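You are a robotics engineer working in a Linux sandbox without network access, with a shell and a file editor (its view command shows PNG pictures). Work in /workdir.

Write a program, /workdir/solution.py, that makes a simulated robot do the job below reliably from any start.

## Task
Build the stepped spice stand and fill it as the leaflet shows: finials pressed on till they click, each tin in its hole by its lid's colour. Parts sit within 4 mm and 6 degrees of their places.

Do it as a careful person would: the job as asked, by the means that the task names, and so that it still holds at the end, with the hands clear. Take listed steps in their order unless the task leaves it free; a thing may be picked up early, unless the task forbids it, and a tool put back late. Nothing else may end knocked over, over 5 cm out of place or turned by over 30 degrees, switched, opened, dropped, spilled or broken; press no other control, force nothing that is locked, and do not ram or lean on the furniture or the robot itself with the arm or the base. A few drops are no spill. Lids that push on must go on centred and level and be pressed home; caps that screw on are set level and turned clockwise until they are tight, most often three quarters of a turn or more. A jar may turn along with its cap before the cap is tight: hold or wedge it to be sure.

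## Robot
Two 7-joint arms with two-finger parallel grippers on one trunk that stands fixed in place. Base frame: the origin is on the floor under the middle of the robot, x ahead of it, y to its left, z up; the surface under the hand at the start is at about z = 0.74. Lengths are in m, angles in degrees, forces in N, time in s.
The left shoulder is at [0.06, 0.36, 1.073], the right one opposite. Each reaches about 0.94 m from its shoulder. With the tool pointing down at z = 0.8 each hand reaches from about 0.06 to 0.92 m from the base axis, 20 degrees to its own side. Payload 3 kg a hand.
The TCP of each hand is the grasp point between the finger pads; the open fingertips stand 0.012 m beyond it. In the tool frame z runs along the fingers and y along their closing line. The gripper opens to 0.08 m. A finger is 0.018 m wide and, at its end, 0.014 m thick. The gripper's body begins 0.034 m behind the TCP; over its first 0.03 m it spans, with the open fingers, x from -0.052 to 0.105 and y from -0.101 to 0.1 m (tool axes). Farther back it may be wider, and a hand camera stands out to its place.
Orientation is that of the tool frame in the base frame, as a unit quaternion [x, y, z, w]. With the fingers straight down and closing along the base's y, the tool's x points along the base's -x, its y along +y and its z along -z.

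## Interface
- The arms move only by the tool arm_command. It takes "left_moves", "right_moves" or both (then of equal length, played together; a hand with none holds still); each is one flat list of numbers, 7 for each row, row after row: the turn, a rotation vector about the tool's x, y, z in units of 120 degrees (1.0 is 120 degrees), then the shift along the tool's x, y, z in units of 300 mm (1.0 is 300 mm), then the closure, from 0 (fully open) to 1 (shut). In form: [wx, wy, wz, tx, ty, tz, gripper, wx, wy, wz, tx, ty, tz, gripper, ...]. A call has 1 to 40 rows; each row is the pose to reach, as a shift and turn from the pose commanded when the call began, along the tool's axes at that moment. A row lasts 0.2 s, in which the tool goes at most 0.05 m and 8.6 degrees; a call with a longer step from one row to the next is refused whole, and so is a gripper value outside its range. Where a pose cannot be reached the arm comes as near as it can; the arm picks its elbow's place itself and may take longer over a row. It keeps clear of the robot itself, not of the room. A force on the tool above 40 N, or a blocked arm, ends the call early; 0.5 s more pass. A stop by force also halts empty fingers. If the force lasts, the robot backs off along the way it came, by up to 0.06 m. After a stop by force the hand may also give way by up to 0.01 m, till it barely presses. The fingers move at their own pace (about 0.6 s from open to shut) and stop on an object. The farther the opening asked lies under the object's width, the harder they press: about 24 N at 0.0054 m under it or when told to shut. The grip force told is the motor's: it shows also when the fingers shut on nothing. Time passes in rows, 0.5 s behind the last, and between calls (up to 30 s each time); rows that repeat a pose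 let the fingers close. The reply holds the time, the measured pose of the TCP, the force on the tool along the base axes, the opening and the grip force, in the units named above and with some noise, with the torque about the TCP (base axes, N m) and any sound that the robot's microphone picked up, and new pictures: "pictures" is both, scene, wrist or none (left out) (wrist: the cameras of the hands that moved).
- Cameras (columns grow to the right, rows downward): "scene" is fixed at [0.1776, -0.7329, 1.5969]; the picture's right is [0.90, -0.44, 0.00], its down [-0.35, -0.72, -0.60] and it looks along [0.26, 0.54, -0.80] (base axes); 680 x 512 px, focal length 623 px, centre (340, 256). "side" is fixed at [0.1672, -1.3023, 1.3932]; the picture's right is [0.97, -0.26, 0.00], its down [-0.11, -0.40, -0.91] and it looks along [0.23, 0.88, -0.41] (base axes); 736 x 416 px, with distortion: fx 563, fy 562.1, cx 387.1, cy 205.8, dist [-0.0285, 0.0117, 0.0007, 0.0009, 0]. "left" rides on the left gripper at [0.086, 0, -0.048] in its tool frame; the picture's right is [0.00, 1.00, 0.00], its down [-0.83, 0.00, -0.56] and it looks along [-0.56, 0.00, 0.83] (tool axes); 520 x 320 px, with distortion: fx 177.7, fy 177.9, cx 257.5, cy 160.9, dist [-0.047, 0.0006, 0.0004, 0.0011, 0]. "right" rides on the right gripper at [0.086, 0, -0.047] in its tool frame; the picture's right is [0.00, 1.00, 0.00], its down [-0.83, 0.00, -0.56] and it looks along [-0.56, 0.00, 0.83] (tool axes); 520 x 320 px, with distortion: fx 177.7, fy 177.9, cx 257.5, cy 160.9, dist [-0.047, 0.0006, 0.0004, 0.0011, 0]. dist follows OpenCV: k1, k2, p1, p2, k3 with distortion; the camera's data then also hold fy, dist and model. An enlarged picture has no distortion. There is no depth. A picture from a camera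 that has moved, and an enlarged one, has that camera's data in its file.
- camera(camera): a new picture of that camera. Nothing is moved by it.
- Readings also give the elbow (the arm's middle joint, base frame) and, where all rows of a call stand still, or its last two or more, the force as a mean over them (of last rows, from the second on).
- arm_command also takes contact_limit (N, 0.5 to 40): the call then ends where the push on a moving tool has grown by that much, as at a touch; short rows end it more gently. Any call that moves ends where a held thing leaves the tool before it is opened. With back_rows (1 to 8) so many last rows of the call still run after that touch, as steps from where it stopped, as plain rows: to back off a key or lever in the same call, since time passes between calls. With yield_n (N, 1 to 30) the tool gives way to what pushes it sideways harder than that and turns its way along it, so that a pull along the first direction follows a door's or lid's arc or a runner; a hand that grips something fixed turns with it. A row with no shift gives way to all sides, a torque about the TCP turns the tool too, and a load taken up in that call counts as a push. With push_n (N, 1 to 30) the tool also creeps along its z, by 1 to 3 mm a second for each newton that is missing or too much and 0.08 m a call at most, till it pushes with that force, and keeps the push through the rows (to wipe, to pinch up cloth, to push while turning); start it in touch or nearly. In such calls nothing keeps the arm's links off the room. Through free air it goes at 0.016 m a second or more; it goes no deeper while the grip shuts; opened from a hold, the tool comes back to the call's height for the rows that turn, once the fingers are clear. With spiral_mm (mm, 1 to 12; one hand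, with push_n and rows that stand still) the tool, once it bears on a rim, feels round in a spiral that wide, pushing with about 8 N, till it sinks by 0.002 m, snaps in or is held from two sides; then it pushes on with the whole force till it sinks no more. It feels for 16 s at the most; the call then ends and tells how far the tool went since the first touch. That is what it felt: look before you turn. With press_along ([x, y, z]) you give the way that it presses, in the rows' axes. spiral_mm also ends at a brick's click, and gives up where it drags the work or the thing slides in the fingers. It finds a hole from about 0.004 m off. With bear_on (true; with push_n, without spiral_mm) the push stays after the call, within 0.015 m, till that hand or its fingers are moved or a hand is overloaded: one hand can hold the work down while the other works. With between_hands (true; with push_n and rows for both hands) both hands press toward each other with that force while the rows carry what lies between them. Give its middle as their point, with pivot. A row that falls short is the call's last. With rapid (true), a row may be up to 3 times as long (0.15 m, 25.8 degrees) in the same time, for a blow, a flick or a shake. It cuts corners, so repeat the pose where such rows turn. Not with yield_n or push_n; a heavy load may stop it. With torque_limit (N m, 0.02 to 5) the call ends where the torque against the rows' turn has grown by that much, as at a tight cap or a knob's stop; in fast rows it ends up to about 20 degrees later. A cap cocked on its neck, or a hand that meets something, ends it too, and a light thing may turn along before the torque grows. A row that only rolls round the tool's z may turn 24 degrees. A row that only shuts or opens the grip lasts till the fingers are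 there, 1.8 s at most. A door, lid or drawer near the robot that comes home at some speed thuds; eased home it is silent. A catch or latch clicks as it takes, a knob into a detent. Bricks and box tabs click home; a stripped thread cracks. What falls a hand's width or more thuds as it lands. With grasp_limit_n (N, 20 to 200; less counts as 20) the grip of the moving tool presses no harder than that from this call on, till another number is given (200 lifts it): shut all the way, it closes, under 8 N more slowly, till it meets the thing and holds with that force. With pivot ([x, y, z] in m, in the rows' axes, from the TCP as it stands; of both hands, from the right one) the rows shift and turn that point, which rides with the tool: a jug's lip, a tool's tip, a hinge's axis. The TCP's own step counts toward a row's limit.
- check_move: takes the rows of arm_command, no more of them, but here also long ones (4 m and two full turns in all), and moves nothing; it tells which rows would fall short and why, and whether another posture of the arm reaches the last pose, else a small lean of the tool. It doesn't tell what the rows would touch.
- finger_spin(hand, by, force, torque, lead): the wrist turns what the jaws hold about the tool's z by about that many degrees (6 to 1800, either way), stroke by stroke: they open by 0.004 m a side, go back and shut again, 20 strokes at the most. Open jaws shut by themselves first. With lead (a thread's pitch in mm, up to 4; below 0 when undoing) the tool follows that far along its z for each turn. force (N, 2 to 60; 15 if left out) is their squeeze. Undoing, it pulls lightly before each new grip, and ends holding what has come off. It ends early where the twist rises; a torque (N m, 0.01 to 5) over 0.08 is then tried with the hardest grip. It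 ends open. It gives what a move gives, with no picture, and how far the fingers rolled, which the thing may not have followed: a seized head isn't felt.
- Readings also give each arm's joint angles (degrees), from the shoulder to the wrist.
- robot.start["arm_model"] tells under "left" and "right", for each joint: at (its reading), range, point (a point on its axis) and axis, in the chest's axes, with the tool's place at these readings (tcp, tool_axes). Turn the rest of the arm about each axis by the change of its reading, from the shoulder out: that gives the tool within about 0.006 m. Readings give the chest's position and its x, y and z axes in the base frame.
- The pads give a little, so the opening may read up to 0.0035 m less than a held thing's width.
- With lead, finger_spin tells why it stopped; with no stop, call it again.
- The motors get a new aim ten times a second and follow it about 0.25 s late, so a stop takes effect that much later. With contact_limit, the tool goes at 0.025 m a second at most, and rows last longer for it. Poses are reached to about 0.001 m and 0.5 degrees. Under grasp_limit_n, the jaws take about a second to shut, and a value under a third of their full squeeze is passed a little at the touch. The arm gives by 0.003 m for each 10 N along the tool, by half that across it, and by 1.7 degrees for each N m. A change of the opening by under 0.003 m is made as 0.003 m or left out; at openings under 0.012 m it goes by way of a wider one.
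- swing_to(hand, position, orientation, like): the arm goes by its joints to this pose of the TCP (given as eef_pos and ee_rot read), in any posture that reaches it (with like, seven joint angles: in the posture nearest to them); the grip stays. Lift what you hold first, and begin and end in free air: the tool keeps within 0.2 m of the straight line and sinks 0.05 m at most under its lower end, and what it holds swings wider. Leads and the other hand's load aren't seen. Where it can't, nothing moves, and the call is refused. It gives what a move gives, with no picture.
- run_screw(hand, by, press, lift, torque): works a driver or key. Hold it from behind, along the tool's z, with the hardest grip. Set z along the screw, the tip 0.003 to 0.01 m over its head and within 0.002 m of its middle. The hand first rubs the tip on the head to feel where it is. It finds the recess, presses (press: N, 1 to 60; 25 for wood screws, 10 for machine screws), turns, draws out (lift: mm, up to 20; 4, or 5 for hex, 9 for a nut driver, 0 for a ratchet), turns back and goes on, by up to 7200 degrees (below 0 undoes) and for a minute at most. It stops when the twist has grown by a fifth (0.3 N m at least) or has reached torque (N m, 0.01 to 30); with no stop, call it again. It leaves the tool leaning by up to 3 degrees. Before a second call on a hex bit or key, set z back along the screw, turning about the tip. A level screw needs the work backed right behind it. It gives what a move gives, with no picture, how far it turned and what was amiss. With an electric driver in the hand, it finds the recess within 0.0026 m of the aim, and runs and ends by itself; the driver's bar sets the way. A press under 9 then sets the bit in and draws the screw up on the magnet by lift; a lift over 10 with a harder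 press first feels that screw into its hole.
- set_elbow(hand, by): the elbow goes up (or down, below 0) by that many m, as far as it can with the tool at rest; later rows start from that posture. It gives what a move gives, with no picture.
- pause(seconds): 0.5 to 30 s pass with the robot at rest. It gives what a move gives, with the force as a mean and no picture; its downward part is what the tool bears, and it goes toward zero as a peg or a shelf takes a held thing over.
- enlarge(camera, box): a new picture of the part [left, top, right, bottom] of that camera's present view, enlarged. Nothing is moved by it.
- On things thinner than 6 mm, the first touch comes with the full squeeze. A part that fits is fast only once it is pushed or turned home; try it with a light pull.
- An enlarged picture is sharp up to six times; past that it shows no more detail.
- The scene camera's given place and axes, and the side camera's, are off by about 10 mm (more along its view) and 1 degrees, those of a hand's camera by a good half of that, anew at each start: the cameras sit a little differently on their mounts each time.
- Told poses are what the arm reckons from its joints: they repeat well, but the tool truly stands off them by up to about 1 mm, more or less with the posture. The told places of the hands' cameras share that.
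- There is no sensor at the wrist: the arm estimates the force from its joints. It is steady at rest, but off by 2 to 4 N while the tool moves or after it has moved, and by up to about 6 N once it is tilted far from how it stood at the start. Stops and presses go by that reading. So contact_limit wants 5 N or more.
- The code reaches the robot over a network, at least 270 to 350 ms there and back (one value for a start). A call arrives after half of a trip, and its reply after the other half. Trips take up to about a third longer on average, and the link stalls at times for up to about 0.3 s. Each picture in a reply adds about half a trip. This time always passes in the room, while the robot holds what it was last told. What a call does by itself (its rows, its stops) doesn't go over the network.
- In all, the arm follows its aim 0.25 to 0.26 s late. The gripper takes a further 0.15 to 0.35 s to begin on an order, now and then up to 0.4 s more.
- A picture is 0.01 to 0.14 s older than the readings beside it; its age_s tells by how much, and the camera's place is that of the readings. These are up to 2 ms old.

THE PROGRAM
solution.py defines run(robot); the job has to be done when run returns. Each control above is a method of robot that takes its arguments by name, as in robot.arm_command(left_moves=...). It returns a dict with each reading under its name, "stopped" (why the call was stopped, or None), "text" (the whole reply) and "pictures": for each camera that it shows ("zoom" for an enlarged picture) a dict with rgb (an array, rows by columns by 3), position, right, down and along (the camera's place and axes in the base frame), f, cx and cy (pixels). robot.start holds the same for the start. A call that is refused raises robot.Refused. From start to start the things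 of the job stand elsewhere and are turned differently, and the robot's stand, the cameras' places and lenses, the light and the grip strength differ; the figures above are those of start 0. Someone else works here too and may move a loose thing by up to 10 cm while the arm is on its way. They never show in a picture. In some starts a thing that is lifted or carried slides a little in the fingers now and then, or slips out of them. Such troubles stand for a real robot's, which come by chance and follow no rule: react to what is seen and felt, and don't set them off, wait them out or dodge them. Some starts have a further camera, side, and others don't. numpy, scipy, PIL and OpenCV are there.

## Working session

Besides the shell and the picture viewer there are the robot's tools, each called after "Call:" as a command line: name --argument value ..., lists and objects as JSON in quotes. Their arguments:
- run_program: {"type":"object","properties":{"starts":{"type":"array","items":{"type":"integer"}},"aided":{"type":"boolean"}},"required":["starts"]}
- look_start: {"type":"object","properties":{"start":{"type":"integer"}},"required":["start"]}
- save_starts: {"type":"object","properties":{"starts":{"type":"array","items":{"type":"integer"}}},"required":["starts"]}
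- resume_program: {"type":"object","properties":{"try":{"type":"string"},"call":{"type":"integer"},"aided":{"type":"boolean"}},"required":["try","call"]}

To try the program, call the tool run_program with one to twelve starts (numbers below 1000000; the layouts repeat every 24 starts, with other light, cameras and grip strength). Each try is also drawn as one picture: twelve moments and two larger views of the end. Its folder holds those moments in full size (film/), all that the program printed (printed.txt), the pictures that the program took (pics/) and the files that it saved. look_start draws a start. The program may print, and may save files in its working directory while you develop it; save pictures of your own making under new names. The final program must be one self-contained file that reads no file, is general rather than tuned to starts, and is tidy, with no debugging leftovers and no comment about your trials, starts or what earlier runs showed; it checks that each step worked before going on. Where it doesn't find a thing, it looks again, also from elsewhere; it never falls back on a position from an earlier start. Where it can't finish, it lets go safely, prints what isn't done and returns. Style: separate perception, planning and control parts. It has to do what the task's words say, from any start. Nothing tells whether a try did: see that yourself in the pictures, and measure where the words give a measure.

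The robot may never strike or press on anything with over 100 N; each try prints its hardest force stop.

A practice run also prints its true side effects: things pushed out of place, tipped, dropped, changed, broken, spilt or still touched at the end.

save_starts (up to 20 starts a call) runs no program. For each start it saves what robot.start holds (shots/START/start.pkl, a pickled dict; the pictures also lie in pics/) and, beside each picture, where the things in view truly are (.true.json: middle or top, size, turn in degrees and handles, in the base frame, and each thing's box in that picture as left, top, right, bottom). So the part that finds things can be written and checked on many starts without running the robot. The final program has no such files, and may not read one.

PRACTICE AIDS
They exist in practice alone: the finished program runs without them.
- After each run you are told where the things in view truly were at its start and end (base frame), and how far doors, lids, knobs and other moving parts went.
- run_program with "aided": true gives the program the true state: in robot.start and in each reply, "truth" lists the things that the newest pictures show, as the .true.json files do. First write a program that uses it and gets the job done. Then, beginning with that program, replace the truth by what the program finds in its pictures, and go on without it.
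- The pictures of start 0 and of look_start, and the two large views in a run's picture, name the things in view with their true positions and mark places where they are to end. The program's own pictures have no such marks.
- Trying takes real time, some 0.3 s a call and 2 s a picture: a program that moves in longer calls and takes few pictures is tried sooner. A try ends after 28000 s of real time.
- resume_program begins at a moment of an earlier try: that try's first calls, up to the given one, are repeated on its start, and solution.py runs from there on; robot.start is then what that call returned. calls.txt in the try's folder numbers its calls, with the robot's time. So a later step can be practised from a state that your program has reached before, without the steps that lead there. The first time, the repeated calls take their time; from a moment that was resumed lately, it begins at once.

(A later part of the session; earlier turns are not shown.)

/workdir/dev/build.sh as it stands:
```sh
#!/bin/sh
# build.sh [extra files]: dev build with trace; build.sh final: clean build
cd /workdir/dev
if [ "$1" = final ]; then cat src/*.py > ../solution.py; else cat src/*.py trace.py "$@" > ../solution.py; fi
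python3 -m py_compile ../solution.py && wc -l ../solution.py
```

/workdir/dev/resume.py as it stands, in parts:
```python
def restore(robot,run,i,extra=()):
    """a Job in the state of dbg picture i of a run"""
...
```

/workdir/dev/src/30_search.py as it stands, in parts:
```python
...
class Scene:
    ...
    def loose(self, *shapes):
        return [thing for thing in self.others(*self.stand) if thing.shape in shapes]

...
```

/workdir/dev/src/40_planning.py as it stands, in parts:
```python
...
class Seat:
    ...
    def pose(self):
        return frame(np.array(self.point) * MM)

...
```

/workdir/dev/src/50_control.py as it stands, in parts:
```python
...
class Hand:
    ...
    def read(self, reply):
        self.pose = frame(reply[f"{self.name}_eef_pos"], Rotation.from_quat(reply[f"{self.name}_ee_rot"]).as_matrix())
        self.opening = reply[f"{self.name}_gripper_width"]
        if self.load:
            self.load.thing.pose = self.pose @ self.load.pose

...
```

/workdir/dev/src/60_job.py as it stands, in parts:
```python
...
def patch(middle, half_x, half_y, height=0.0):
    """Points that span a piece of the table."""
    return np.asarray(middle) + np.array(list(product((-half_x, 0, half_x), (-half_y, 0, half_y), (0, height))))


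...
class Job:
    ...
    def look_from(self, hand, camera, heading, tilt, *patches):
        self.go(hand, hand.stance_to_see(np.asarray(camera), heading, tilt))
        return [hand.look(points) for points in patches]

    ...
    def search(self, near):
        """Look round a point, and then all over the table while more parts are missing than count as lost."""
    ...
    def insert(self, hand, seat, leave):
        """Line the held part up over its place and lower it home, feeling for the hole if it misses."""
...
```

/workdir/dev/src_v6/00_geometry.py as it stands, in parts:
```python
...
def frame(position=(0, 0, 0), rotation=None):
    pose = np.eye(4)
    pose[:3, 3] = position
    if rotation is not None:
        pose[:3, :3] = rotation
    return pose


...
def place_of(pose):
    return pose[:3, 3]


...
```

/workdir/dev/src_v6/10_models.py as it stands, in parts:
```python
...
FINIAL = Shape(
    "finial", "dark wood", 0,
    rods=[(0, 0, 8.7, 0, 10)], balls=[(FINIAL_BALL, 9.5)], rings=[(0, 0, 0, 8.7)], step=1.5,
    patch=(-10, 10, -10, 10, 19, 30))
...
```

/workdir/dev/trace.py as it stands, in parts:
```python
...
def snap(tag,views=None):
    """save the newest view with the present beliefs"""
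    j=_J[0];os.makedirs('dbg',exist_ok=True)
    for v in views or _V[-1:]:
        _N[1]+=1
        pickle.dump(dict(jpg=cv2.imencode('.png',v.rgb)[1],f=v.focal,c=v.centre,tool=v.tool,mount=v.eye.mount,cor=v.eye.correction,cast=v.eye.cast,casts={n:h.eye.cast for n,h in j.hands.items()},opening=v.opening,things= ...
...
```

```bash
cd /workdir; grep -H "SURVEY {'" runs/0[2-5]*/trace.txt | cut -c1-100; grep -l SURVEY runs/0[2-5]*/trace.txt | wc -l; cat dev/src/20_vision.py
```

```text
runs/041_start60/trace.txt:  65.5 c38 SURVEY {'finial': 1} [ 6.22 -1.24 -7.21 -0.01  0.09  0.47] [ 8
runs/049_start14/trace.txt:  64.8 c38 SURVEY {'tin': 1} [-0.7  -2.11  7.85  0.47  0.23  0.41  0.06 -
runs/049_start19/trace.txt:  66.2 c38 SURVEY {'finial': 1} [-2.23 -4.61 -0.23 -0.27  0.25  0.01  0.0
runs/056_start87/trace.txt:  63.8 c38 SURVEY {'tin': 1} [-4.16  2.39 -0.54 -0.05  0.3  -0.28  0.03 -
runs/056_start91/trace.txt:  66.0 c38 SURVEY {'finial': 1} [ 5.16  2.82 -3.74 -0.17 -0.22  0.13  0.0
runs/056_start92/trace.txt:  66.1 c38 SURVEY {'finial': 1} [ 1.79 -0.91 -9.25 -0.08 -0.3   0.34 -0.0
103

# ======================================================================================
# Perception: pictures, and fitting models to their edges
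# ======================================================================================

def camera_pose(picture):
    axes = np.column_stack([picture["right"], picture["down"], picture["along"]])
    return frame(picture["position"], Rotation.from_matrix(axes).as_matrix())


@dataclass(eq=False)
class Eye:
    """A hand's camera: its told mount, how its true mount differs from that, and its colour cast."""
    mount: np.ndarray
    correction: np.ndarray = field(default_factory=frame)
    cast: tuple = (0.0, 0.0, 0.0)

    def tint(self, rgb):
        """Colours as (red over green, blue over green, brightness), all logarithms, with the cast taken out."""
        logs = np.log(np.concatenate([rgb, rgb.mean(axis=-1, keepdims=True)], axis=-1) + 6)
        return logs[..., [0, 2, 3]] - logs[..., 1:2] * np.float32([1, 1, 0]) - np.float32(self.cast)


class View:
    """An enlarged picture from a hand's camera."""

    def __init__(self, picture, eye, opening):
        self.rgb, self.eye = picture["rgb"], eye
        self.focal, self.centre = picture["f"], np.array([picture["cx"], picture["cy"]]) - 0.5
        self.tool = camera_pose(picture) @ inverse(eye.mount)
        self.gripper = gripper(self.tool, opening, whole=False)

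    @property
    def pose(self):
        return self.tool @ self.eye.mount @ self.eye.correction

    @cached_property
    def smooth(self):
        return cv2.GaussianBlur(self.rgb, (0, 0), 0.7)

    @cached_property
    def coarse(self):
        return cv2.GaussianBlur(self.smooth, (0, 0), self.focal / 400)

    @cached_property
    def slopes(self):
        """The change of colour from column to column and from row to row, in 64ths."""
        smooth = cv2.GaussianBlur(np.float32(self.rgb), (0, 0), 0.7)
        return [np.int16(cv2.Sobel(smooth, -1, dx, 1 - dx, ksize=3, scale=8)) for dx in (1, 0)]

    @cached_property
    def grain(self):
        """The slope from which on a change of colour counts as an edge."""
        return max(128.0, 1.5 * float(np.median(np.hypot(*map(norm, self.slopes)))))

    def project(self, points):
        """Pixels and depths of points, and which of them fall into the picture."""
        local = transform(inverse(self.pose), points)
        depth = np.maximum(local[..., 2], 0.01)
        pixels = self.focal * local[..., :2] / depth[..., None] + self.centre
        within = (pixels > 3).all(axis=-1) & (pixels < np.array(self.rgb.shape[1::-1]) - 4).all(axis=-1)
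        return pixels, depth, within & (local[..., 2] > 0.01)

    def sees(self, points, thing, others):
        """Which of a thing's points are in the picture and not hidden by it, by others or by the hand."""
        seen, eye = self.project(points)[2], place_of(self.pose)
        blockers = [(thing, 0.3 * MM), (self.gripper, -1.5 * MM)] + [(other, 0.1 * MM) for other in others]
        sight = thing.middle - eye
        for rank, (blocker, shrink) in enumerate(blockers):
            offset = blocker.middle - eye
            miss = norm(offset - np.clip(offset @ sight / (sight @ sight), 0, 1) * sight)
            if seen.any() and miss < blocker.shape.radius + thing.shape.radius and (rank == 0 or blocker is not thing):
                seen[seen] = ~blocker.hides(points[seen], eye, shrink)
        return seen

    def mask(self, things):
        """The pixels that the hand and the things' boxes cover."""
        mask = np.zeros(self.rgb.shape[:2], np.uint8)
        for thing in [self.gripper, *things]:
            for box in thing.shape.boxes:
                corners = np.array(list(product(*(box.reshape(3, 2) + (-2 * MM, 2 * MM)))))
                pixels = self.project(transform(thing.pose, corners))[0]
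                cv2.fillConvexPoly(mask, cv2.convexHull(pixels.round().astype(np.int32)), 255)
        return mask

    @staticmethod
    def sample(image, pixels):
        grid = np.atleast_3d(pixels) if pixels.ndim == 3 else pixels[None]
        values = cv2.remap(image, grid.astype(np.float32), None, cv2.INTER_LINEAR, borderMode=cv2.BORDER_REPLICATE)
        return np.float32(values if pixels.ndim == 3 else values[0])

    def edges_across(self, pixels, normals, reach):
        """Offsets and strengths (0 to 1) of the edges that cross each normal within `reach` pixels."""
        step = 0.5 if reach < 8 else 1.0
        offsets = step * np.arange(-int(reach / step) - 2, int(reach / step) + 3)
        ways = np.c_[-normals[:, 1], normals[:, 0]]
        line = pixels[:, None] + offsets[:, None] * normals[:, None]
        lines = [line + k * ways[:, None] for k in (-1.5, 0, 1.5)]
        gx, gy = (sum(self.sample(slope, line) for line in lines) / 3 for slope in self.slopes)
        across = norm(gx * normals[:, 0, None, None] + gy * normals[:, 1, None, None])
        along = norm(gx * ways[:, 0, None, None] + gy * ways[:, 1, None, None])
        before, here, after = across[:, :-2], across[:, 1:-1], across[:, 2:]
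        peak = (here > before) & (here >= after)
        bend = np.minimum(before - 2 * here + after, -1e-6)
        place = offsets[1:-1] + step * np.clip(0.5 * (before - after) / bend, -1, 1)
        sharp = np.maximum(here - 1.5 * along[:, 1:-1], 0)
        strongest = cv2.dilate(here, np.ones((1, int(6 / step) + 1), np.uint8)) + 1e-6
        return place, peak * sharp ** 2 / (sharp ** 2 + self.grain ** 2) * np.minimum(2 * here / strongest, 1) ** 2


class Trace:
    """A thing's visible contour in one view, with the picture's edges near it."""

    def __init__(self, thing, view, others, blur):
        points, ways = thing.shape.contour(transform(inverse(thing.pose), place_of(view.pose)))
        points, ways = transform(thing.pose, points), ways @ thing.pose[:3, :3].T
        pixels, depth, _ = view.project(points)
        strides = (view.project(points + 0.1 * MM * ways)[0] - pixels) * thing.shape.step / (0.1 * MM)
        seen = view.sees(points, thing, others)
        self.view, self.points, self.count = view, points[seen], int(seen.sum())
        if self.count:
            self.normals = unit(strides[seen]) @ [[0, 1], [-1, 0]]
            self.weight = np.minimum(norm(strides[seen]) / 3, 1)
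            self.blur = np.clip(blur * view.focal / depth[seen], 0.6, 30)
            self.offsets, self.strengths = view.edges_across(pixels[seen], self.normals, 2.5 * self.blur.max())

    def rates(self):
        """How far each point moves along its normal, in pixels, for a metre along the base's axes."""
        pose = self.view.pose
        local = transform(inverse(pose), self.points)
        rates = np.c_[self.normals, -(self.normals * local[:, :2]).sum(axis=1) / local[:, 2]]
        return (rates * self.view.focal / local[:, 2:]) @ pose[:3, :3].T

    def jacobian(self, axes):
        """Pixel motion for a shift along and a turn (radians) about the given axes."""
        rates = self.rates()
        return np.c_[rates @ axes[:3, :3], np.cross(self.points - place_of(axes), rates) @ axes[:3, :3]]

    def pull(self, moved):
        """Where the nearby edges draw each point, and how firmly, once the points have moved so far."""
        share = self.strengths * np.exp(-0.5 * ((self.offsets - moved[:, None]) / self.blur[:, None]) ** 2)
        total = share.sum(axis=1) + 1e-9
        return (share * self.offsets).sum(axis=1) / total, self.weight * total / (total + 0.15) / (2 * self.blur) ** 2

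    def matches(self):
        return (self.strengths * (np.abs(self.offsets) < np.maximum(self.blur, 1.2)[:, None])).max(axis=1)


@dataclass
class Group:
    """Things that move as one in a fit, within `spread` (3 shifts in mm, 3 turns) along `axes`."""
    things: list
    spread: tuple
    axes: np.ndarray = None


def stiffness(spread):
    return 1 / np.r_[np.array(spread[:3]) * MM, np.radians(spread[3:])] ** 2


def small_motion(twist):
    return frame(twist[:3]) @ turn(*np.degrees(twist[3:]))


def fit(groups, views, others, blur, eye=None):
    """Move the groups, and with `eye` that camera's mount, till their contours lie on the pictures' edges.

    `blur` is about how far off they may be; it is narrowed step by step.
    """
    members = [thing for group in groups for thing in group.things]
    scene = members + [other for other in others if other not in members]
    axes = [frame(group.things[0].middle) if group.axes is None else group.axes for group in groups]
    springs = np.concatenate([stiffness(group.spread) for group in groups] + [stiffness((6, 6, 12, 1, 1, 1))])
    total = np.zeros(len(springs))
    for width in np.r_[np.geomspace(blur, 0.25 * MM, 2 + int(np.log(blur / (0.25 * MM)) / 0.55)), 0.2 * MM]:
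        traces, rows = [], []
        for k, group in enumerate(groups):
            for thing, view in product(group.things, views):
                trace = Trace(thing, view, scene, width)
                if trace.count:
                    row = np.zeros((trace.count, len(springs)))
                    row[:, 6 * k:6 * k + 6] = trace.jacobian(axes[k])
                    if view.eye is eye:
                        row[:, -6:] = -trace.jacobian(view.pose)
                    traces.append(trace)
                    rows.append(row)
        step = np.zeros(len(springs))
        for _ in range(5):
            matrix, vector = np.diag(springs), -springs * total
            for trace, row in zip(traces, rows):
                target, firmness = trace.pull(row @ step)
                matrix = matrix + row.T @ (row * firmness[:, None])
                vector = vector + row.T @ (target * firmness)
            step = np.linalg.solve(matrix, vector)
        total += step
        for k, group in enumerate(groups):
            motion = small_motion(step[6 * k:6 * k + 6])
            for thing in group.things:
                thing.pose = axes[k] @ motion @ inverse(axes[k]) @ thing.pose
            axes[k] = frame(place_of(axes[k] @ motion), axes[k][:3, :3])
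        if eye:
            eye.correction = eye.correction @ small_motion(step[-6:])


def edge_support(things, views, others, slack=0.6 * MM):
    """The share of the things' visible contour that lies on edges, and how many points that is."""
    traces = [trace for thing, view in product(things, views) if (trace := Trace(thing, view, others, slack)).count]
    count = sum(trace.weight.sum() for trace in traces)
    return sum(trace.weight @ trace.matches() for trace in traces) / max(count, 1e-9), count
```

```bash
cd /workdir; grep -n "force" runs/056_start89/trace.txt | cut -c1-330 | head -5; grep -n -B14 "ROLLED" runs/056_start89/trace.txt | sed -n 1,100p | grep -v "w 0.0[1-9]" | grep -E "push_n|contact|ROLLED" | cut -c1-300; grep -E "push_n': 5" runs/056_start89/trace.txt | cut -c1-260 | sed -n 5,16p
```

```text
353: 938.9 c431    arm r 9 [27.1 16.  -5.7] {'push_n': 5} -> [ 783.4 -106.8  787.7] F [1.0, -2.7, -1.6] w 0.0 0.0 q [13, 56, 7, 79, -6, 33, -8] stops so far: 1, the hardest at 40 N stopped in row 6 (right hand): the force on the tool passed its limit at 40 N (the readings are from after the stop)
449:1178.4 c558    arm r 9 [27.5 15.4 -5.8] {'push_n': 5} -> [ 789.5 -104.9  788.4] F [-0.2, -2.3, -0.3] w 0.0 0.2 q [12, 57, 8, 77, -8, 35, -8] stops so far: 2, the hardest at 40 N stopped in row 4 (right hand): the force on the tool passed its limit at 40 N (the readings are from after the stop)
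459:1199.3 c571    arm r 8 [27.4 15.5 -5.8] {'push_n': 5} -> [ 785.6 -103.8  788.2] F [1.2, -1.7, -0.8] w 0.0 0.1 q [13, 56, 8, 78, -8, 34, -7] stops so far: 3, the hardest at 40 N stopped in row 6 (right hand): the force on the tool passed its limit at 40 N (the readings are from after the stop)
585:1505.4 c737    arm r 9 [27.2 15.8 -5.8] {'push_n': 5} -> [ 779.3 -103.   786.7] F [0.2, -1.9, 0.5] w 0.0 0.1 q [13, 56, 8, 80, -8, 33, -7] stops so far: 4, the hardest at 40 N stopped in row 7 (right hand): the force on the tool passed its limit at 40 N (the readings are from after the stop)
608:1571.7 c768    arm r 8 [27.4 15.5 -5.7] {'push_n': 5} -> [ 785.8 -101.7  788.1] F [1.8, -2.2, -2.4] w 0.0 0.1 q [13, 56, 8, 78, -8, 34, -7] stops so far: 5, the hardest at 40 N stopped in row 5 (right hand): the force on the tool passed its limit at 40 N (the readings are from after the stop)
282- 704.4 c336    arm r 8 [29.2 11.5 -6.2] {'push_n': 5} -> [779.8 -92.6 776.2] F [0.4, -2.3, -0.7] w 0.0 22.3 q [16, 57, 5, 78, -4, 33, -9]
296: 759.6 c355 ROLLED red tin right [808.29 -89.29 801.09 -43.57 162.61   4.58] [776.67 -94.24 801.09]
299- 785.2 c360    arm r 18 [ 5.4  0.4 25.3] {'contact_limit': 5} -> [ 801.2 -113.   807.4] F [-0.5, -1.0, -2.0] w 0.0 22.5 q [14, 56, 6, 74, -3, 38, -12]
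300- 787.8 c361    arm r 9 [15.7 27.7 -3.3] {'push_n': 5} -> [777.5 -94.8 785.4] F [1.2, -2.7, -0.7] w 0.0 22.7 q [16, 56, 5, 80, -3, 33, -9]
306: 796.5 c368 ROLLED red tin right [ 801.14 -113.17  813.21  -43.57  162.61    4.58] [773.41 -97.19 813.21]
309- 823.0 c373    arm r 18 [ 5.1  0.  25.4] {'contact_limit': 5} -> [ 806.5 -102.9  794.8] F [1.2, -2.1, -0.1] w 0.0 22.9 q [14, 60, 6, 70, -4, 39, -10]
310- 825.6 c374    arm r 9 [29.  11.9 -6.2] {'push_n': 5} -> [ 777.6 -105.9  781. ] F [0.6, -2.2, -1.0] w 0.0 22.6 q [15, 56, 6, 80, -4, 32, -9]
316: 833.6 c381 ROLLED red tin right [ 805.92 -102.95  800.55  -43.57  162.61    4.58] [ 774.24 -107.45  800.55]
319- 848.0 c386    arm r 18 [ 5.7  0.2 25.6] {'contact_limit': 5} -> [ 805.2 -107.6  789.2] F [1.1, -2.8, -0.8] w 0.0 23.1 q [20, 60, -1, 71, -5, 38, 23] stopped in row 16 (right hand): LIM
320- 850.4 c387    arm r 8 [31.2  2.  -6.7] {'push_n': 5} -> [ 773.9 -105.4  781.8] F [1.5, -1.0, 0.6] w 0.0 22.9 q [21, 55, -2, 81, -5, 33, 25]
326: 858.7 c394 ROLLED red tin right [ 804.68 -107.59  787.25    0.    168.      0.  ] [ 772.75 -105.59  787.25]
342- 915.8 c417    arm r 18 [ 5.   0.3 25.5] {'contact_limit': 5} -> [ 796.6 -107.6  789.9] F [-0.1, -1.0, -0.2] w 0.0 22.8 q [13, 58, 7, 75, -6, 36, -9] stopped in row 16 (right hand): LIM
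343- 918.4 c418    arm r 9 [27.2 15.9 -5.8] {'push_n': 5} -> [ 765.6 -106.7  782.5] F [2.2, -2.1, -0.8] w 0.0 22.4 q [14, 53, 7, 85, -6, 30, -7]
349: 926.5 c425 ROLLED red tin right [ 795.89 -107.54  787.91  -43.57  162.61    4.58] [ 763.89 -107.52  787.91]
352- 937.1 c430    arm r 18 [ 5.2 -0.5 25.1] {'contact_limit': 5} -> [ 794.8 -107.2  790.3] F [0.3, -2.6, -1.5] w 0.0 23.0 q [13, 58, 8, 75, -6, 36, -9] stopped in row 16 (right hand): LIM
353- 938.9 c431    arm r 9 [27.1 16.  -5.7] {'push_n': 5} -> [ 783.4 -106.8  787.7] F [1.0, -2.7, -1.6] w 0.0 0.0 q [13, 56, 7, 79, -6, 33, -8] stops so far: 1, the hardest at 40 N stopped in row 6 (right hand): the force on the tool passed its limit at 40 N (the readings are from after the stop)
359: 947.2 c438 ROLLED red tin right [ 794.53 -106.95  787.6   -43.57  162.61    4.58] [ 762.53 -107.04  787.6 ]
362- 957.9 c443    arm r 18 [ 5.1 -0.2 25.5] {'contact_limit': 5} -> [ 797.3 -107.2  790.2] F [1.6, -1.2, -0.3] w 0.0 0.0 q [13, 58, 8, 75, -6, 36, -9] stops so far: 1, the hardest at 40 N stopped in row 16 (right hand): LIM
363- 960.5 c444    arm r 9 [27.3 15.5 -5.9] {'push_n': 5} -> [ 766.7 -106.8  781.2] F [1.1, -1.5, -1.8] w 0.0 0.0 q [13, 54, 8, 84, -6, 30, -8] stops so far: 1, the hardest at 40 N
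369: 968.9 c451 ROLLED red tin right [ 796.24 -107.31  787.66  -43.57  162.61    4.58] [ 764.24 -107.68  787.66]
372- 979.6 c456    arm r 18 [ 5.4 -0.  25.3] {'contact_limit': 5} -> [ 794.4 -107.   789. ] F [1.3, -2.2, 0.2] w 0.0 0.0 q [13, 58, 8, 75, -6, 36, -9] stops so far: 1, the hardest at 40 N stopped in row 16 (right hand): LIM
373- 982.2 c457    arm r 9 [27.4 15.5 -5.9] {'push_n': 5} -> [ 763.9 -107.2  778.7] F [1.0, -1.6, -1.1] w 0.0 0.2 q [13, 54, 8, 85, -7, 30, -8] stops so far: 1, the hardest at 40 N
379: 990.6 c464 ROLLED red tin right [ 794.1  -107.1   786.77  -43.57  162.61    4.58] [ 762.11 -107.63  786.77]
395-1047.1 c487    arm r 18 [ 5.3  0.5 25.5] {'contact_limit': 5} -> [ 795.6 -106.8  789.5] F [2.2, -2.5, -1.2] w 0.0 0.1 q [12, 58, 8, 75, -7, 36, -8] stops so far: 1, the hardest at 40 N stopped in row 15 (right hand): LIM
 918.4 c418    arm r 9 [27.2 15.9 -5.8] {'push_n': 5} -> [ 765.6 -106.7  782.5] F [2.2, -2.1, -0.8] w 0.0 22.4 q [14, 53, 7, 85, -6, 30, -7]
 938.9 c431    arm r 9 [27.1 16.  -5.7] {'push_n': 5} -> [ 783.4 -106.8  787.7] F [1.0, -2.7, -1.6] w 0.0 0.0 q [13, 56, 7, 79, -6, 33, -8] stops so far: 1, the hardest at 40 N stopped in row 6 (right hand): the force on the tool passed its limit at 40 N (the 
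 960.5 c444    arm r 9 [27.3 15.5 -5.9] {'push_n': 5} -> [ 766.7 -106.8  781.2] F [1.1, -1.5, -1.8] w 0.0 0.0 q [13, 54, 8, 84, -6, 30, -8] stops so far: 1, the hardest at 40 N
 982.2 c457    arm r 9 [27.4 15.5 -5.9] {'push_n': 5} -> [ 763.9 -107.2  778.7] F [1.0, -1.6, -1.1] w 0.0 0.2 q [13, 54, 8, 85, -7, 30, -8] stops so far: 1, the hardest at 40 N
1049.5 c488    arm r 8 [27.3 15.7 -5.9] {'push_n': 5} -> [ 764.8 -106.5  781.9] F [0.4, -2.6, 0.4] w 0.0 0.0 q [13, 54, 8, 85, -8, 30, -7] stops so far: 1, the hardest at 40 N
1070.9 c501    arm r 9 [27.6 15.2 -5.7] {'push_n': 5} -> [ 764.4 -105.4  780.8] F [1.3, -2.6, -1.4] w 0.0 0.0 q [13, 54, 8, 85, -7, 31, -7] stops so far: 1, the hardest at 40 N
1092.2 c514    arm r 8 [27.5 15.3 -5.8] {'push_n': 5} -> [ 765.7 -106.5  782.2] F [-0.1, -2.7, 0.0] w 0.0 0.0 q [12, 54, 8, 84, -8, 31, -7] stops so far: 1, the hardest at 40 N
1113.2 c527    arm r 8 [27.2 15.8 -5.7] {'push_n': 5} -> [ 764.6 -104.6  781.7] F [2.0, -2.6, -0.7] w 0.0 0.0 q [13, 54, 8, 85, -7, 30, -7] stops so far: 1, the hardest at 40 N
1178.4 c558    arm r 9 [27.5 15.4 -5.8] {'push_n': 5} -> [ 789.5 -104.9  788.4] F [-0.2, -2.3, -0.3] w 0.0 0.2 q [12, 57, 8, 77, -8, 35, -8] stops so far: 2, the hardest at 40 N stopped in row 4 (right hand): the force on the tool passed its limit at 40 N (the
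1199.3 c571    arm r 8 [27.4 15.5 -5.8] {'push_n': 5} -> [ 785.6 -103.8  788.2] F [1.2, -1.7, -0.8] w 0.0 0.1 q [13, 56, 8, 78, -8, 34, -7] stops so far: 3, the hardest at 40 N stopped in row 6 (right hand): the force on the tool passed its limit at 40 N (the 
1220.9 c584    arm r 9 [27.3 15.6 -5.8] {'push_n': 5} -> [ 766.7 -103.5  783. ] F [1.3, -1.2, 1.0] w 0.0 0.0 q [13, 54, 8, 84, -8, 31, -7] stops so far: 3, the hardest at 40 N
1242.5 c597    arm r 9 [27.5 15.3 -5.7] {'push_n': 5} -> [ 766.8 -104.6  782. ] F [2.0, -1.6, -0.6] w 0.0 0.0 q [13, 54, 8, 84, -8, 31, -7] stops so far: 3, the hardest at 40 N
```

```bash
cd /workdir; cat > /tmp/st.py <<'E'
import glob,re,ast,os,sys
sys.path.insert(0,'/workdir/dev')
for d in sorted(glob.glob('runs/0[2-5]*')):
    if not os.path.exists(d+'/trace.txt'): continue
    n=int(d[5:8])
    if n not in (21,22,28,29,30,31,33,34,35,36,37,38,39,40,41,42,43,56): continue
    L=open(d+'/trace.txt').read().splitlines()
    if not any('SURVEY' in l for l in L): continue
    px=None
    for l in L:
        if 'INSERTED left side' in l: break
        m=re.search(r'-> \[\s*([\d.]+)\s+([-\d.]+)',l)
        if m: px,py=float(m[1])-12,float(m[2])-137
    for i,l in enumerate(L):
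        m=re.search(r'TROUBLE \w+ the (.*) slipped',l)
        if m and ('tin' in m[1] or 'finial' in m[1]):
            at=re.search(r'-> \[\s*([\d.]+)\s+([-\d.]+)\s+([\d.]+)',L[i-1])
            got=None
            for k in L[i+1:]:
                if 'TAKE' in k: break
                g=re.search(r'new (\[\(.*\)\]) missing',k)
                if g:
                    got=[x for x in ast.literal_eval(g[1])];break
            print(d[5:],m[1],'at',round(float(at[1])-px),round(float(at[2])-py),at[3],'->',got and [(round(p[0]-px),round(p[1]-py),p[2],l) for _,p,l in got])
E
python3 /tmp/st.py; ls runs | cut -c1-3 | uniq -c | tr '\n' ' '
```

```text
021_start29 red tin at 89 397 848.1 -> [(90, 401, 758.0, 90)]
021_start30 purple tin at 25 214 944.2 -> [(-29, 211, 770.0, 90)]
021_start38 orange tin at 37 167 985.4 -> [(138, 236, 770.0, 90)]
021_start38 yellow tin at 225 407 883.4 -> [(224, 426, 780.0, 0)]
031_start29 black tin at -74 155 954. -> [(2, 214, 792.0, 0), (-47, 201, 769.0, 90)]
031_start29 white tin at -16 287 928.8 -> [(-16, 289, 791.0, 0)]
031_start41 yellow tin at 247 402 876.9 -> [(245, 429, 780.0, 1)]
031_start41 yellow tin at 81 204 989.3 -> [(49, 207, 770.0, 90)]
031_start44 blue tin at -67 325 847.7 -> [(-46, 293, 770.0, 89)]
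031_start44 white tin at 159 273 945.6 -> [(153, 270, 792.0, 0)]
033_start48 purple tin at -31 18 954.1 -> None
033_start50 yellow tin at 66 159 990.9 -> [(91, 188, 792.0, 0)]
033_start51 yellow tin at 217 282 936. -> [(214, 282, 791.0, 0)]
034_start0 green tin at 150 210 954.8 -> [(152, 209, 791.0, 0)]
034_start0 brown tin at 27 50 972.1 -> None
034_start0 teal tin at 91 20 970.6 -> [(131, 65, 791.0, 0)]
034_start0 orange tin at 39 172 983.9 -> [(61, 192, 792.0, 0)]
034_start0 purple tin at -40 -101 934.8 -> [(-37, -50, 811.0, 0)]
034_start10 black tin at -39 80 954.9 -> [(-67, 244, 769.0, 90)]
034_start10 purple tin at 7 150 990.7 -> None
034_start2 green tin at 46 118 954.3 -> [(123, 144, 770.0, 90)]
034_start2 black tin at -28 19 955. -> [(-36, 48, 892.0, 1)]
034_start2 white tin at 9 10 990.6 -> [(165, -110, 770.0, 90)]
034_start2 purple tin at -21 -102 990. -> [(3, 4, 863.0, 90)]
034_start3 red tin at 482 282 972.3 -> [(489, 341, 792.0, 0)]
034_start3 yellow tin at 488 234 990.7 -> [(513, 260, 792.0, 0)]
034_start8 green tin at 149 218 925.7 -> [(149, 220, 792.0, 0)]
034_start8 red tin at 67 302 939.9 -> [(68, 305, 792.0, 0)]
034_start8 teal tin at 38 -49 950. -> [(-32, -61, 828.0, 91)]
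034_start8 orange tin at 43 179 983. -> [(61, 196, 791.0, 0)]
034_start8 yellow tin at 69 145 990.1 -> [(97, 172, 792.0, 0)]
034_start8 white tin at 82 157 990. -> [(94, 189, 791.0, 0)]
034_start8 purple tin at 12 214 957.6 -> [(13, 217, 793.0, 0)]
034_start9 orange tin at -14 116 984.1 -> None
034_start9 black tin at -52 212 954.7 -> [(-50, 213, 792.0, 0)]
041_start59 yellow tin at 185 182 870.9 -> [(208, 232, 792.0, 0)]
041_start59 purple tin at 127 66 871.3 -> [(131, 124, 792.0, 0)]
041_start63 blue tin at 130 65 917.6 -> [(141, 119, 792.0, 0)]
043_start74 yellow tin at 55 52 990.7 -> [(169, 40, 771.0, 90)]
043_start77 purple tin at 67 205 864.3 -> [(-5, 207, 792.0, 0)]
043_start77 purple tin at 125 -45 864.5 -> [(126, 14, 792.0, 0)]
056_start88 white tin at 149 282 960.2 -> [(202, 281, 770.0, 90)]
056_start89 finial at 130 38 835.2 -> [(85, -5, 759.0, 87)]
056_start89 green tin at 129 101 888.3 -> [(135, 123, 792.0, 0)]
056_start89 red tin at 131 74 918.6 -> [(296, -44, 771.0, 112)]
056_start89 black tin at -53 212 925.6 -> [(-51, 212, 792.0, 0)]
056_start93 red tin at 95 268 917.9 -> [(93, 287, 792.0, 0)]
056_start93 purple tin at 120 -107 990.9 -> [(175, -143, 770.0, 90)]
056_start93 purple tin at 185 -143 847. -> [(192, -111, 770.0, 90)]
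      1 003       1 004       1 005       1 006      12 007       1 008       1 009       1 010       4 011       1 012       1 013       1 014       8 015      12 016       4 017       8 018       6 019       6 020      12 021       1 023       1 024       1 025       1 026       1 027       1 028       1 029       1 030      12 031       1 032      10 033      10 034       1 035       1 036       1 037       1 038       1 039       1 040      12 041      12 042      12 043      12 044       1 045       1 046       1 047       1 048      12 049       1 050       1 051       1 052       1 053       1 054       1 055      12 056 
```

```bash
cd /workdir/dev; cp -r src src_v7; cat resume.py x_go.py; cat /tmp/c.py; cat sub.py; cat src/00_geometry.py | sed -n 1,103p
```

```text
def restore(robot,run,i,extra=()):
    """a Job in the state of dbg picture i of a run"""
    import glob
    d=pickle.load(open(glob.glob(f'/workdir/runs/{run}/dbg/{i:03d}_*')[0],'rb'));st=int(run.split('start')[1].split('_')[0])
    s0=pickle.load(open(f'/workdir/shots/{st}/start.pkl','rb'));sp=Spy(robot);sp.start=s0;j=_J[0]=Job(sp)
    now=sp.pause(seconds=.5)
    for n,h in j.hands.items():
        h.read(now);h.aim=Aim(h.pose);h.closure=1-h.opening/.08
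        if 'casts' in d: h.eye.cast=d['casts'][n]
        if 'eyes' in d: h.eye.mount,h.eye.correction=d['eyes'][n]
        elif np.allclose(h.eye.mount,d['mount'],atol=1e-6): h.eye.correction=d['cor']
    j.out={n for n,h in j.hands.items() if abs(h.pose[1,3])<.5 or h.pose[2,3]<1.05}
    S=j.scene;S.things=[Thing(SH[n],p,c) for n,p,c,_ in d['things']];S.stand=[t for t in S.things if t.shape is PLINTH]
    S.mat=Thing(Shape('mat','mat',180,boxes=d['mat'][0]/MM),d['mat'][1]);j.seats=stand_seats(list(LIDS))
    for seat in j.seats:
        for t in S.loose(seat.shape):
            if norm(place_of(t.pose)-place_of(j.plinth.pose@seat.pose))<.004: seat.thing=t;S.stand.append(t)
    return j


# ---- experiment: go on from a slip; CASES: start -> (run, dbg id of the trouble, seats to fill) ----
def run(robot):
    st=int(os.getcwd().split('start')[-1].split('_')[0]);r,i,upto=CASES[st]
    j=restore(robot,r,i);S=j.scene
    for t in S.things: t.pose=frame(place_of(t.pose),Rotation.from_matrix(t.pose[:3,:3]).as_matrix())
    t=max(S.loose(*S.PARTS),key=lambda t:t.middle[2]);S.things.remove(t)
    if upto: j.seats=[s for s in j.seats if s.name in upto or s.thing]
    j.survey=lambda:j.inspect(t.middle)
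    if upto and st==0: S.KIT={**S.KIT,TIN:9}
    if 'riser' in upto: j.check_tins=lambda:0
    try: j.run()
    except Exception as e: say(traceback.format_exc());print('EXC',repr(e))
WHERE=('049_start23',93);ORDER=['down(28)','down(35)','down(35)','twist("y",8)','twist("y",10)','twist("y",12)']
def sub(f,a,b,n=1):
    f=f if '/' in f or f.endswith('.py') else __import__('glob').glob(f'/workdir/dev/src/{f}*')[0]
    s=open(f).read();assert a in s,(f,a);open(f,'w').write(s.replace(a,b,n))
def cut(f,a,b,new):
    """replace from a up to (not including) b"""
    f=f if '/' in f or f.endswith('.py') else __import__('glob').glob(f'/workdir/dev/src/{f}*')[0]
    s=open(f).read();i=s.index(a);j=s.index(b,i) if b else len(s);open(f,'w').write(s[:i]+new+s[j:])
"""Build the stepped spice stand and fill it as its leaflet shows.

The file has six parts: geometry, models of the things, perception, planning, control and the job.
Poses are 4 x 4 matrices in the base frame; lengths are in metres and angles in degrees.
"""
from contextlib import suppress
from dataclasses import dataclass, field, replace
from functools import cache, cached_property
from itertools import compress, islice, pairwise, product

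import cv2
import numpy as np
from scipy.optimize import linear_sum_assignment
from scipy.spatial import KDTree
from scipy.spatial.transform import Rotation

# ======================================================================================
# Geometry
# ======================================================================================

MM = 0.001
UP = np.array([0.0, 0.0, 1.0])


def frame(position=(0, 0, 0), rotation=None):
    pose = np.eye(4)
    pose[:3, 3] = position
    if rotation is not None:
        pose[:3, :3] = rotation
    return pose


def shift(x=0.0, y=0.0, z=0.0):
    return frame((x, y, z))


def turn(x=0.0, y=0.0, z=0.0):
    """The pose that turns by the rotation vector (x, y, z)."""
    return frame(rotation=Rotation.from_rotvec([x, y, z], degrees=True).as_matrix())


def inverse(pose):
    return np.linalg.inv(pose)


def transform(pose, points):
    return np.asarray(points) @ pose[:3, :3].T + pose[:3, 3]


def place_of(pose):
    return pose[:3, 3]


def turn_vector(pose):
    return Rotation.from_matrix(pose[:3, :3]).as_rotvec(degrees=True)


def norm(vectors):
    return np.linalg.norm(vectors, axis=-1)


def unit(vectors):
    return vectors / np.maximum(norm(vectors), 1e-12)[..., None]


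def wrap(angle, period=360.0):
    return (angle + period / 2) % period - period / 2


def bearing(vector):
    return float(np.degrees(np.arctan2(vector[1], vector[0])))


def angle_between(a, b):
    return float(np.degrees(np.arccos(np.clip(unit(a) @ unit(b), -1, 1))))


def swing(a, b):
    """The least turn that takes direction a to direction b."""
    return turn(*unit(np.cross(a, b)) * angle_between(a, b))


def lean_of(pose):
    return angle_between(pose[:3, 2], UP)


def heading_of(pose):
    """The turn about the vertical that remains once the pose is set level."""
    return bearing((swing(pose[:3, 2], UP) @ pose)[:3, 0])


def pose_gap(a, b):
    """Distance and angle between two poses."""
    return norm(place_of(a) - place_of(b)), norm(turn_vector(inverse(a) @ b))


FINGERS_DOWN = turn(y=180)


def tool_pose(position, heading, tilt=0.0):
    """Fingers down, the hand's camera looking towards `heading`; `tilt` raises the camera's side."""
    return frame(position) @ turn(z=heading) @ turn(y=tilt) @ FINGERS_DOWN
```

Call:
save_starts --starts '[89]'

```text
shots/89: start.pkl, pics/000_scene.true.json, pics/000_right.true.json, pics/000_left.true.json, pics/000_side.true.json
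```

```bash
cd /workdir/dev
cat > x_f1.py <<'E'


def run(robot):
    j=restore(robot,'056_start89',86);S=j.scene
    for t in S.things: t.pose=frame(place_of(t.pose),Rotation.from_matrix(t.pose[:3,:3]).as_matrix())
    f=S.loose(FINIAL)[0];h=j.hands['right'];h.closure=0.3
    for d,hd,tl in(((0.0,0,0.16),0,10),((0.1,0,0.17),0,-10),((0.05,0.1,0.17),90,0),((0.05,-0.1,0.17),-90,0)):
        try: j.look_from(h,f.middle+d,hd,tl,patch(f.middle,.03,.03));snap('x')
        except Trouble as e: print(e)
E
./build.sh resume.py x_f1.py; sed -n 215,219p ../runs/056_start89/calls.txt | cut -c1-150
```

```text
2148 ../solution.py
215 417.8 s arm_command
216 419.2 s arm_command
217 419.5 s enlarge
218 427.9 s arm_command
219 428.2 s enlarge
```

Call:
resume_program --try "056_start89" --call 217

```text
start 89: the program ran to its end; ended at 438 s after 10 calls; force stops 0; side effects: none; picture: runs/058_start89/film.png
truly, at the start (base frame, m): rack plinth middle [0.514, -0.045, 0.769], turned -90.0 degrees; stepped side middle [0.504, -0.245, 0.799], turned -90.0 degrees; stepped side middle [0.504, -0.295, 0.799], turned -90.0 degrees; riser block middle [0.686, -0.415, 0.769], turned 157.0 degrees; holed rail middle [0.647, -0.045, 0.756], turned -90.0 degrees; holed rail middle [0.757, -0.044, 0.756], turned 84.0 degrees; basil tin middle [0.665, 0.168, 0.792], turned -105.0 degrees; caraway tin middle [0.519, 0.268, 0.792], turned 93.0 degrees; chilli tin middle [0.591, 0.256, 0.792], turned -125.0 degrees; fennel tin middle [0.737, 0.207, 0.792], turned -13.0 degrees; juniper tin middle [0.444, 0.255, 0.792], turned -31.0 degrees; mace tin middle [0.597, 0.168, 0.792], turned -71.0 degrees; mustard tin middle [0.762, 0.337, 0.758], turned -180.0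 degrees; nigella tin middle [0.461, 0.168, 0.792], turned -88.0 degrees; sesame tin middle [0.705, 0.289, 0.78], turned 165.0 degrees; sumac tin middle [0.529, 0.168, 0.792], turned -105.0 degrees
truly, at the end (base frame, m): rack plinth middle [0.514, -0.045, 0.769], turned -90.0 degrees; stepped side middle [0.513, -0.181, 0.807], turned -90.0 degrees; stepped side middle [0.513, 0.093, 0.807], turned -90.0 degrees; riser block middle [0.544, -0.044, 0.789], turned -90.0 degrees; holed rail middle [0.482, -0.044, 0.806], turned 90.0 degrees; holed rail middle [0.544, -0.044, 0.841], turned 90.0 degrees; basil tin middle [0.665, 0.168, 0.792], turned -105.0 degrees; caraway tin middle [0.519, 0.268, 0.792], turned 93.0 degrees; chilli tin middle [0.591, 0.256, 0.792], turned -125.0 degrees; fennel tin middle [0.737, 0.207, 0.792], turned -13.0 degrees; juniper tin middle [0.444, 0.255, 0.792], turned -31.0 degrees; mace tin middle [0.597, 0.168, 0.792], turned -71.0 degrees; mustard tin middle [0.762, 0.337, 0.758], turned -180.0 degrees; nigella tin middle [0.461, 0.168, 0.792], turned -88.0 degrees; sesame tin middle [0.705, 0.289, 0.78], turned 165.0 degrees; sumac tin middle [0.529, 0.168, 0.792], turned -105.0 degrees
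```

```bash
cd /workdir/dev; cat ../runs/058_start89/trace.txt | cut -c1-160; python3 show.py 058_start89 1r 2r 3r 4r
```

```text
 420.9 c1    pau r 1 [0 0 0] {'seconds': 0.5} -> [544.2  92.2 901.8] F [1.1, 0.1, -2.9] w 0.024 0.1 q [13, 36, 34, 100, -25, 52, -32]
 424.4 c2    arm r 13 [ 139.7 -131.1   39.8]  -> [675.3 -47.  862.3] F [0.0, -1.2, 0.0] w 0.056 0.1 q [14, 45, 15, 83, -7, 62, 30]
 426.5 c4    arm r 4 [-108.1   -0.2  -58.7]  -> [792.1 -47.4 900.6] F [1.3, -2.3, -2.4] w 0.056 0.0 q [18, 53, 10, 66, -14, 54, 31]
 430.3 c6    arm r 13 [151.6 178.6 -11.2]  -> [640.  131.3 885.5] F [0.3, -3.8, -0.6] w 0.056 0.1 q [22, 55, 29, 68, -26, 64, -38]
 435.6 c8    arm r 20 [317.6  -7.8  -0. ]  -> [ 648.2 -186.   886.5] F [1.9, 0.6, -0.8] w 0.056 0.0 q [17, 25, 0, 113, 0, 42, 83]
 437.2 c9    arm r 4 [-44.2 -17.9  -0.1]  -> [ 649.8 -235.   886.7] F [0.7, -1.8, -0.2] w 0.056 0.0 q [17, 24, -5, 116, 3, 41, 100]
```

View /tmp/a.png

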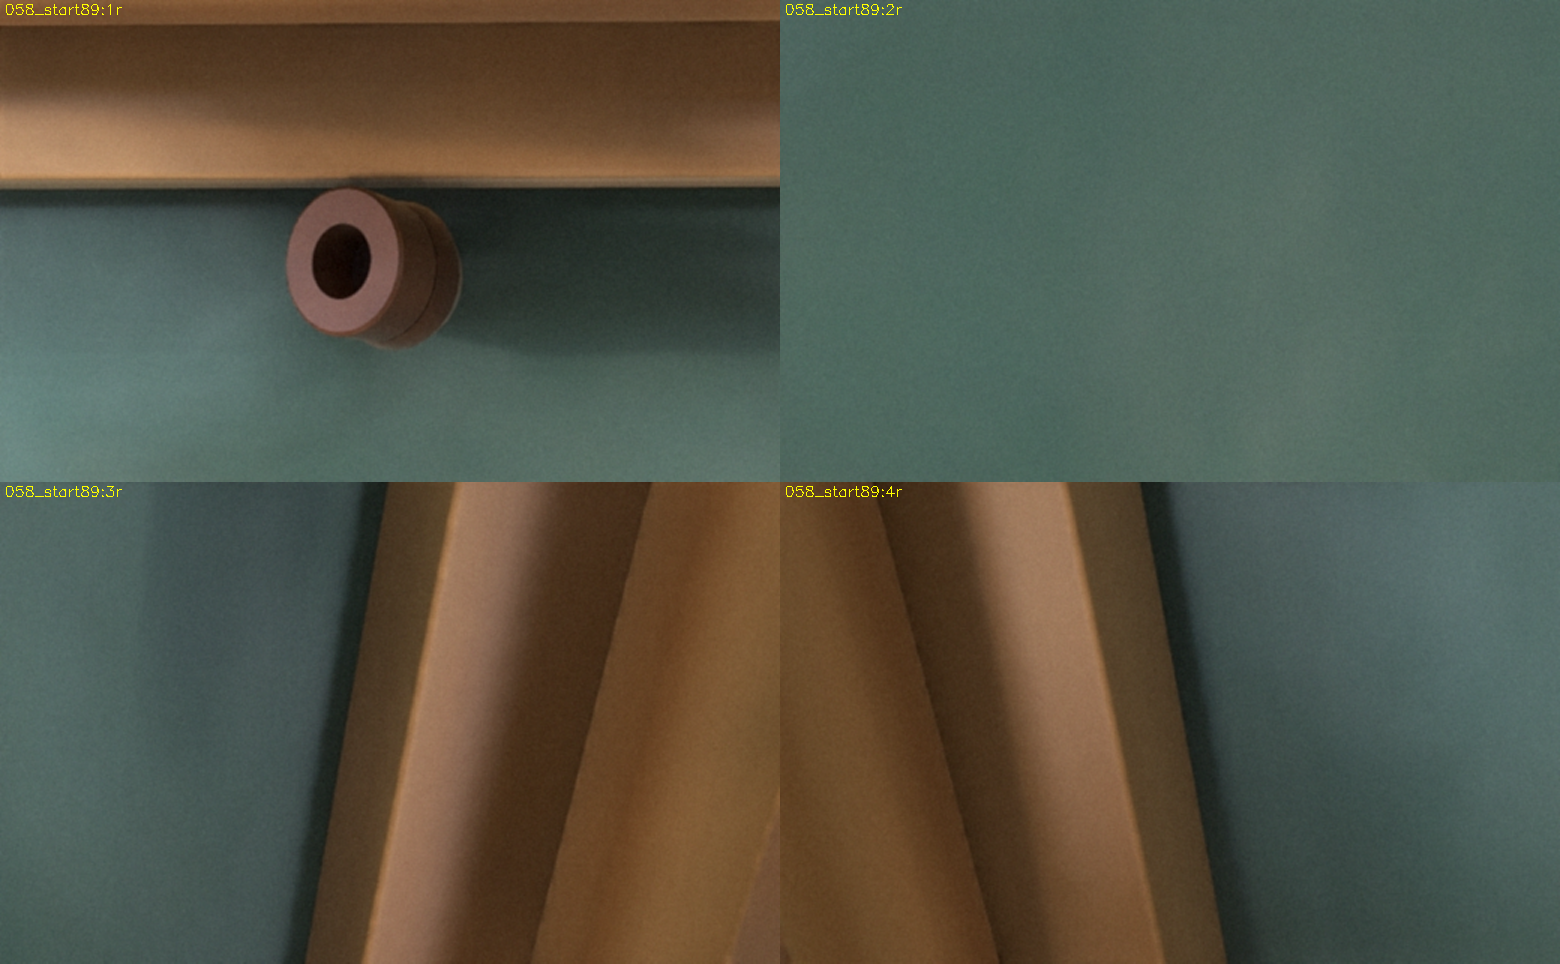

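```bash
cd /workdir/dev; python3 show.py 056_start89 137 138 139 140 141 142 149 150 151
```

```text
(no output)
```

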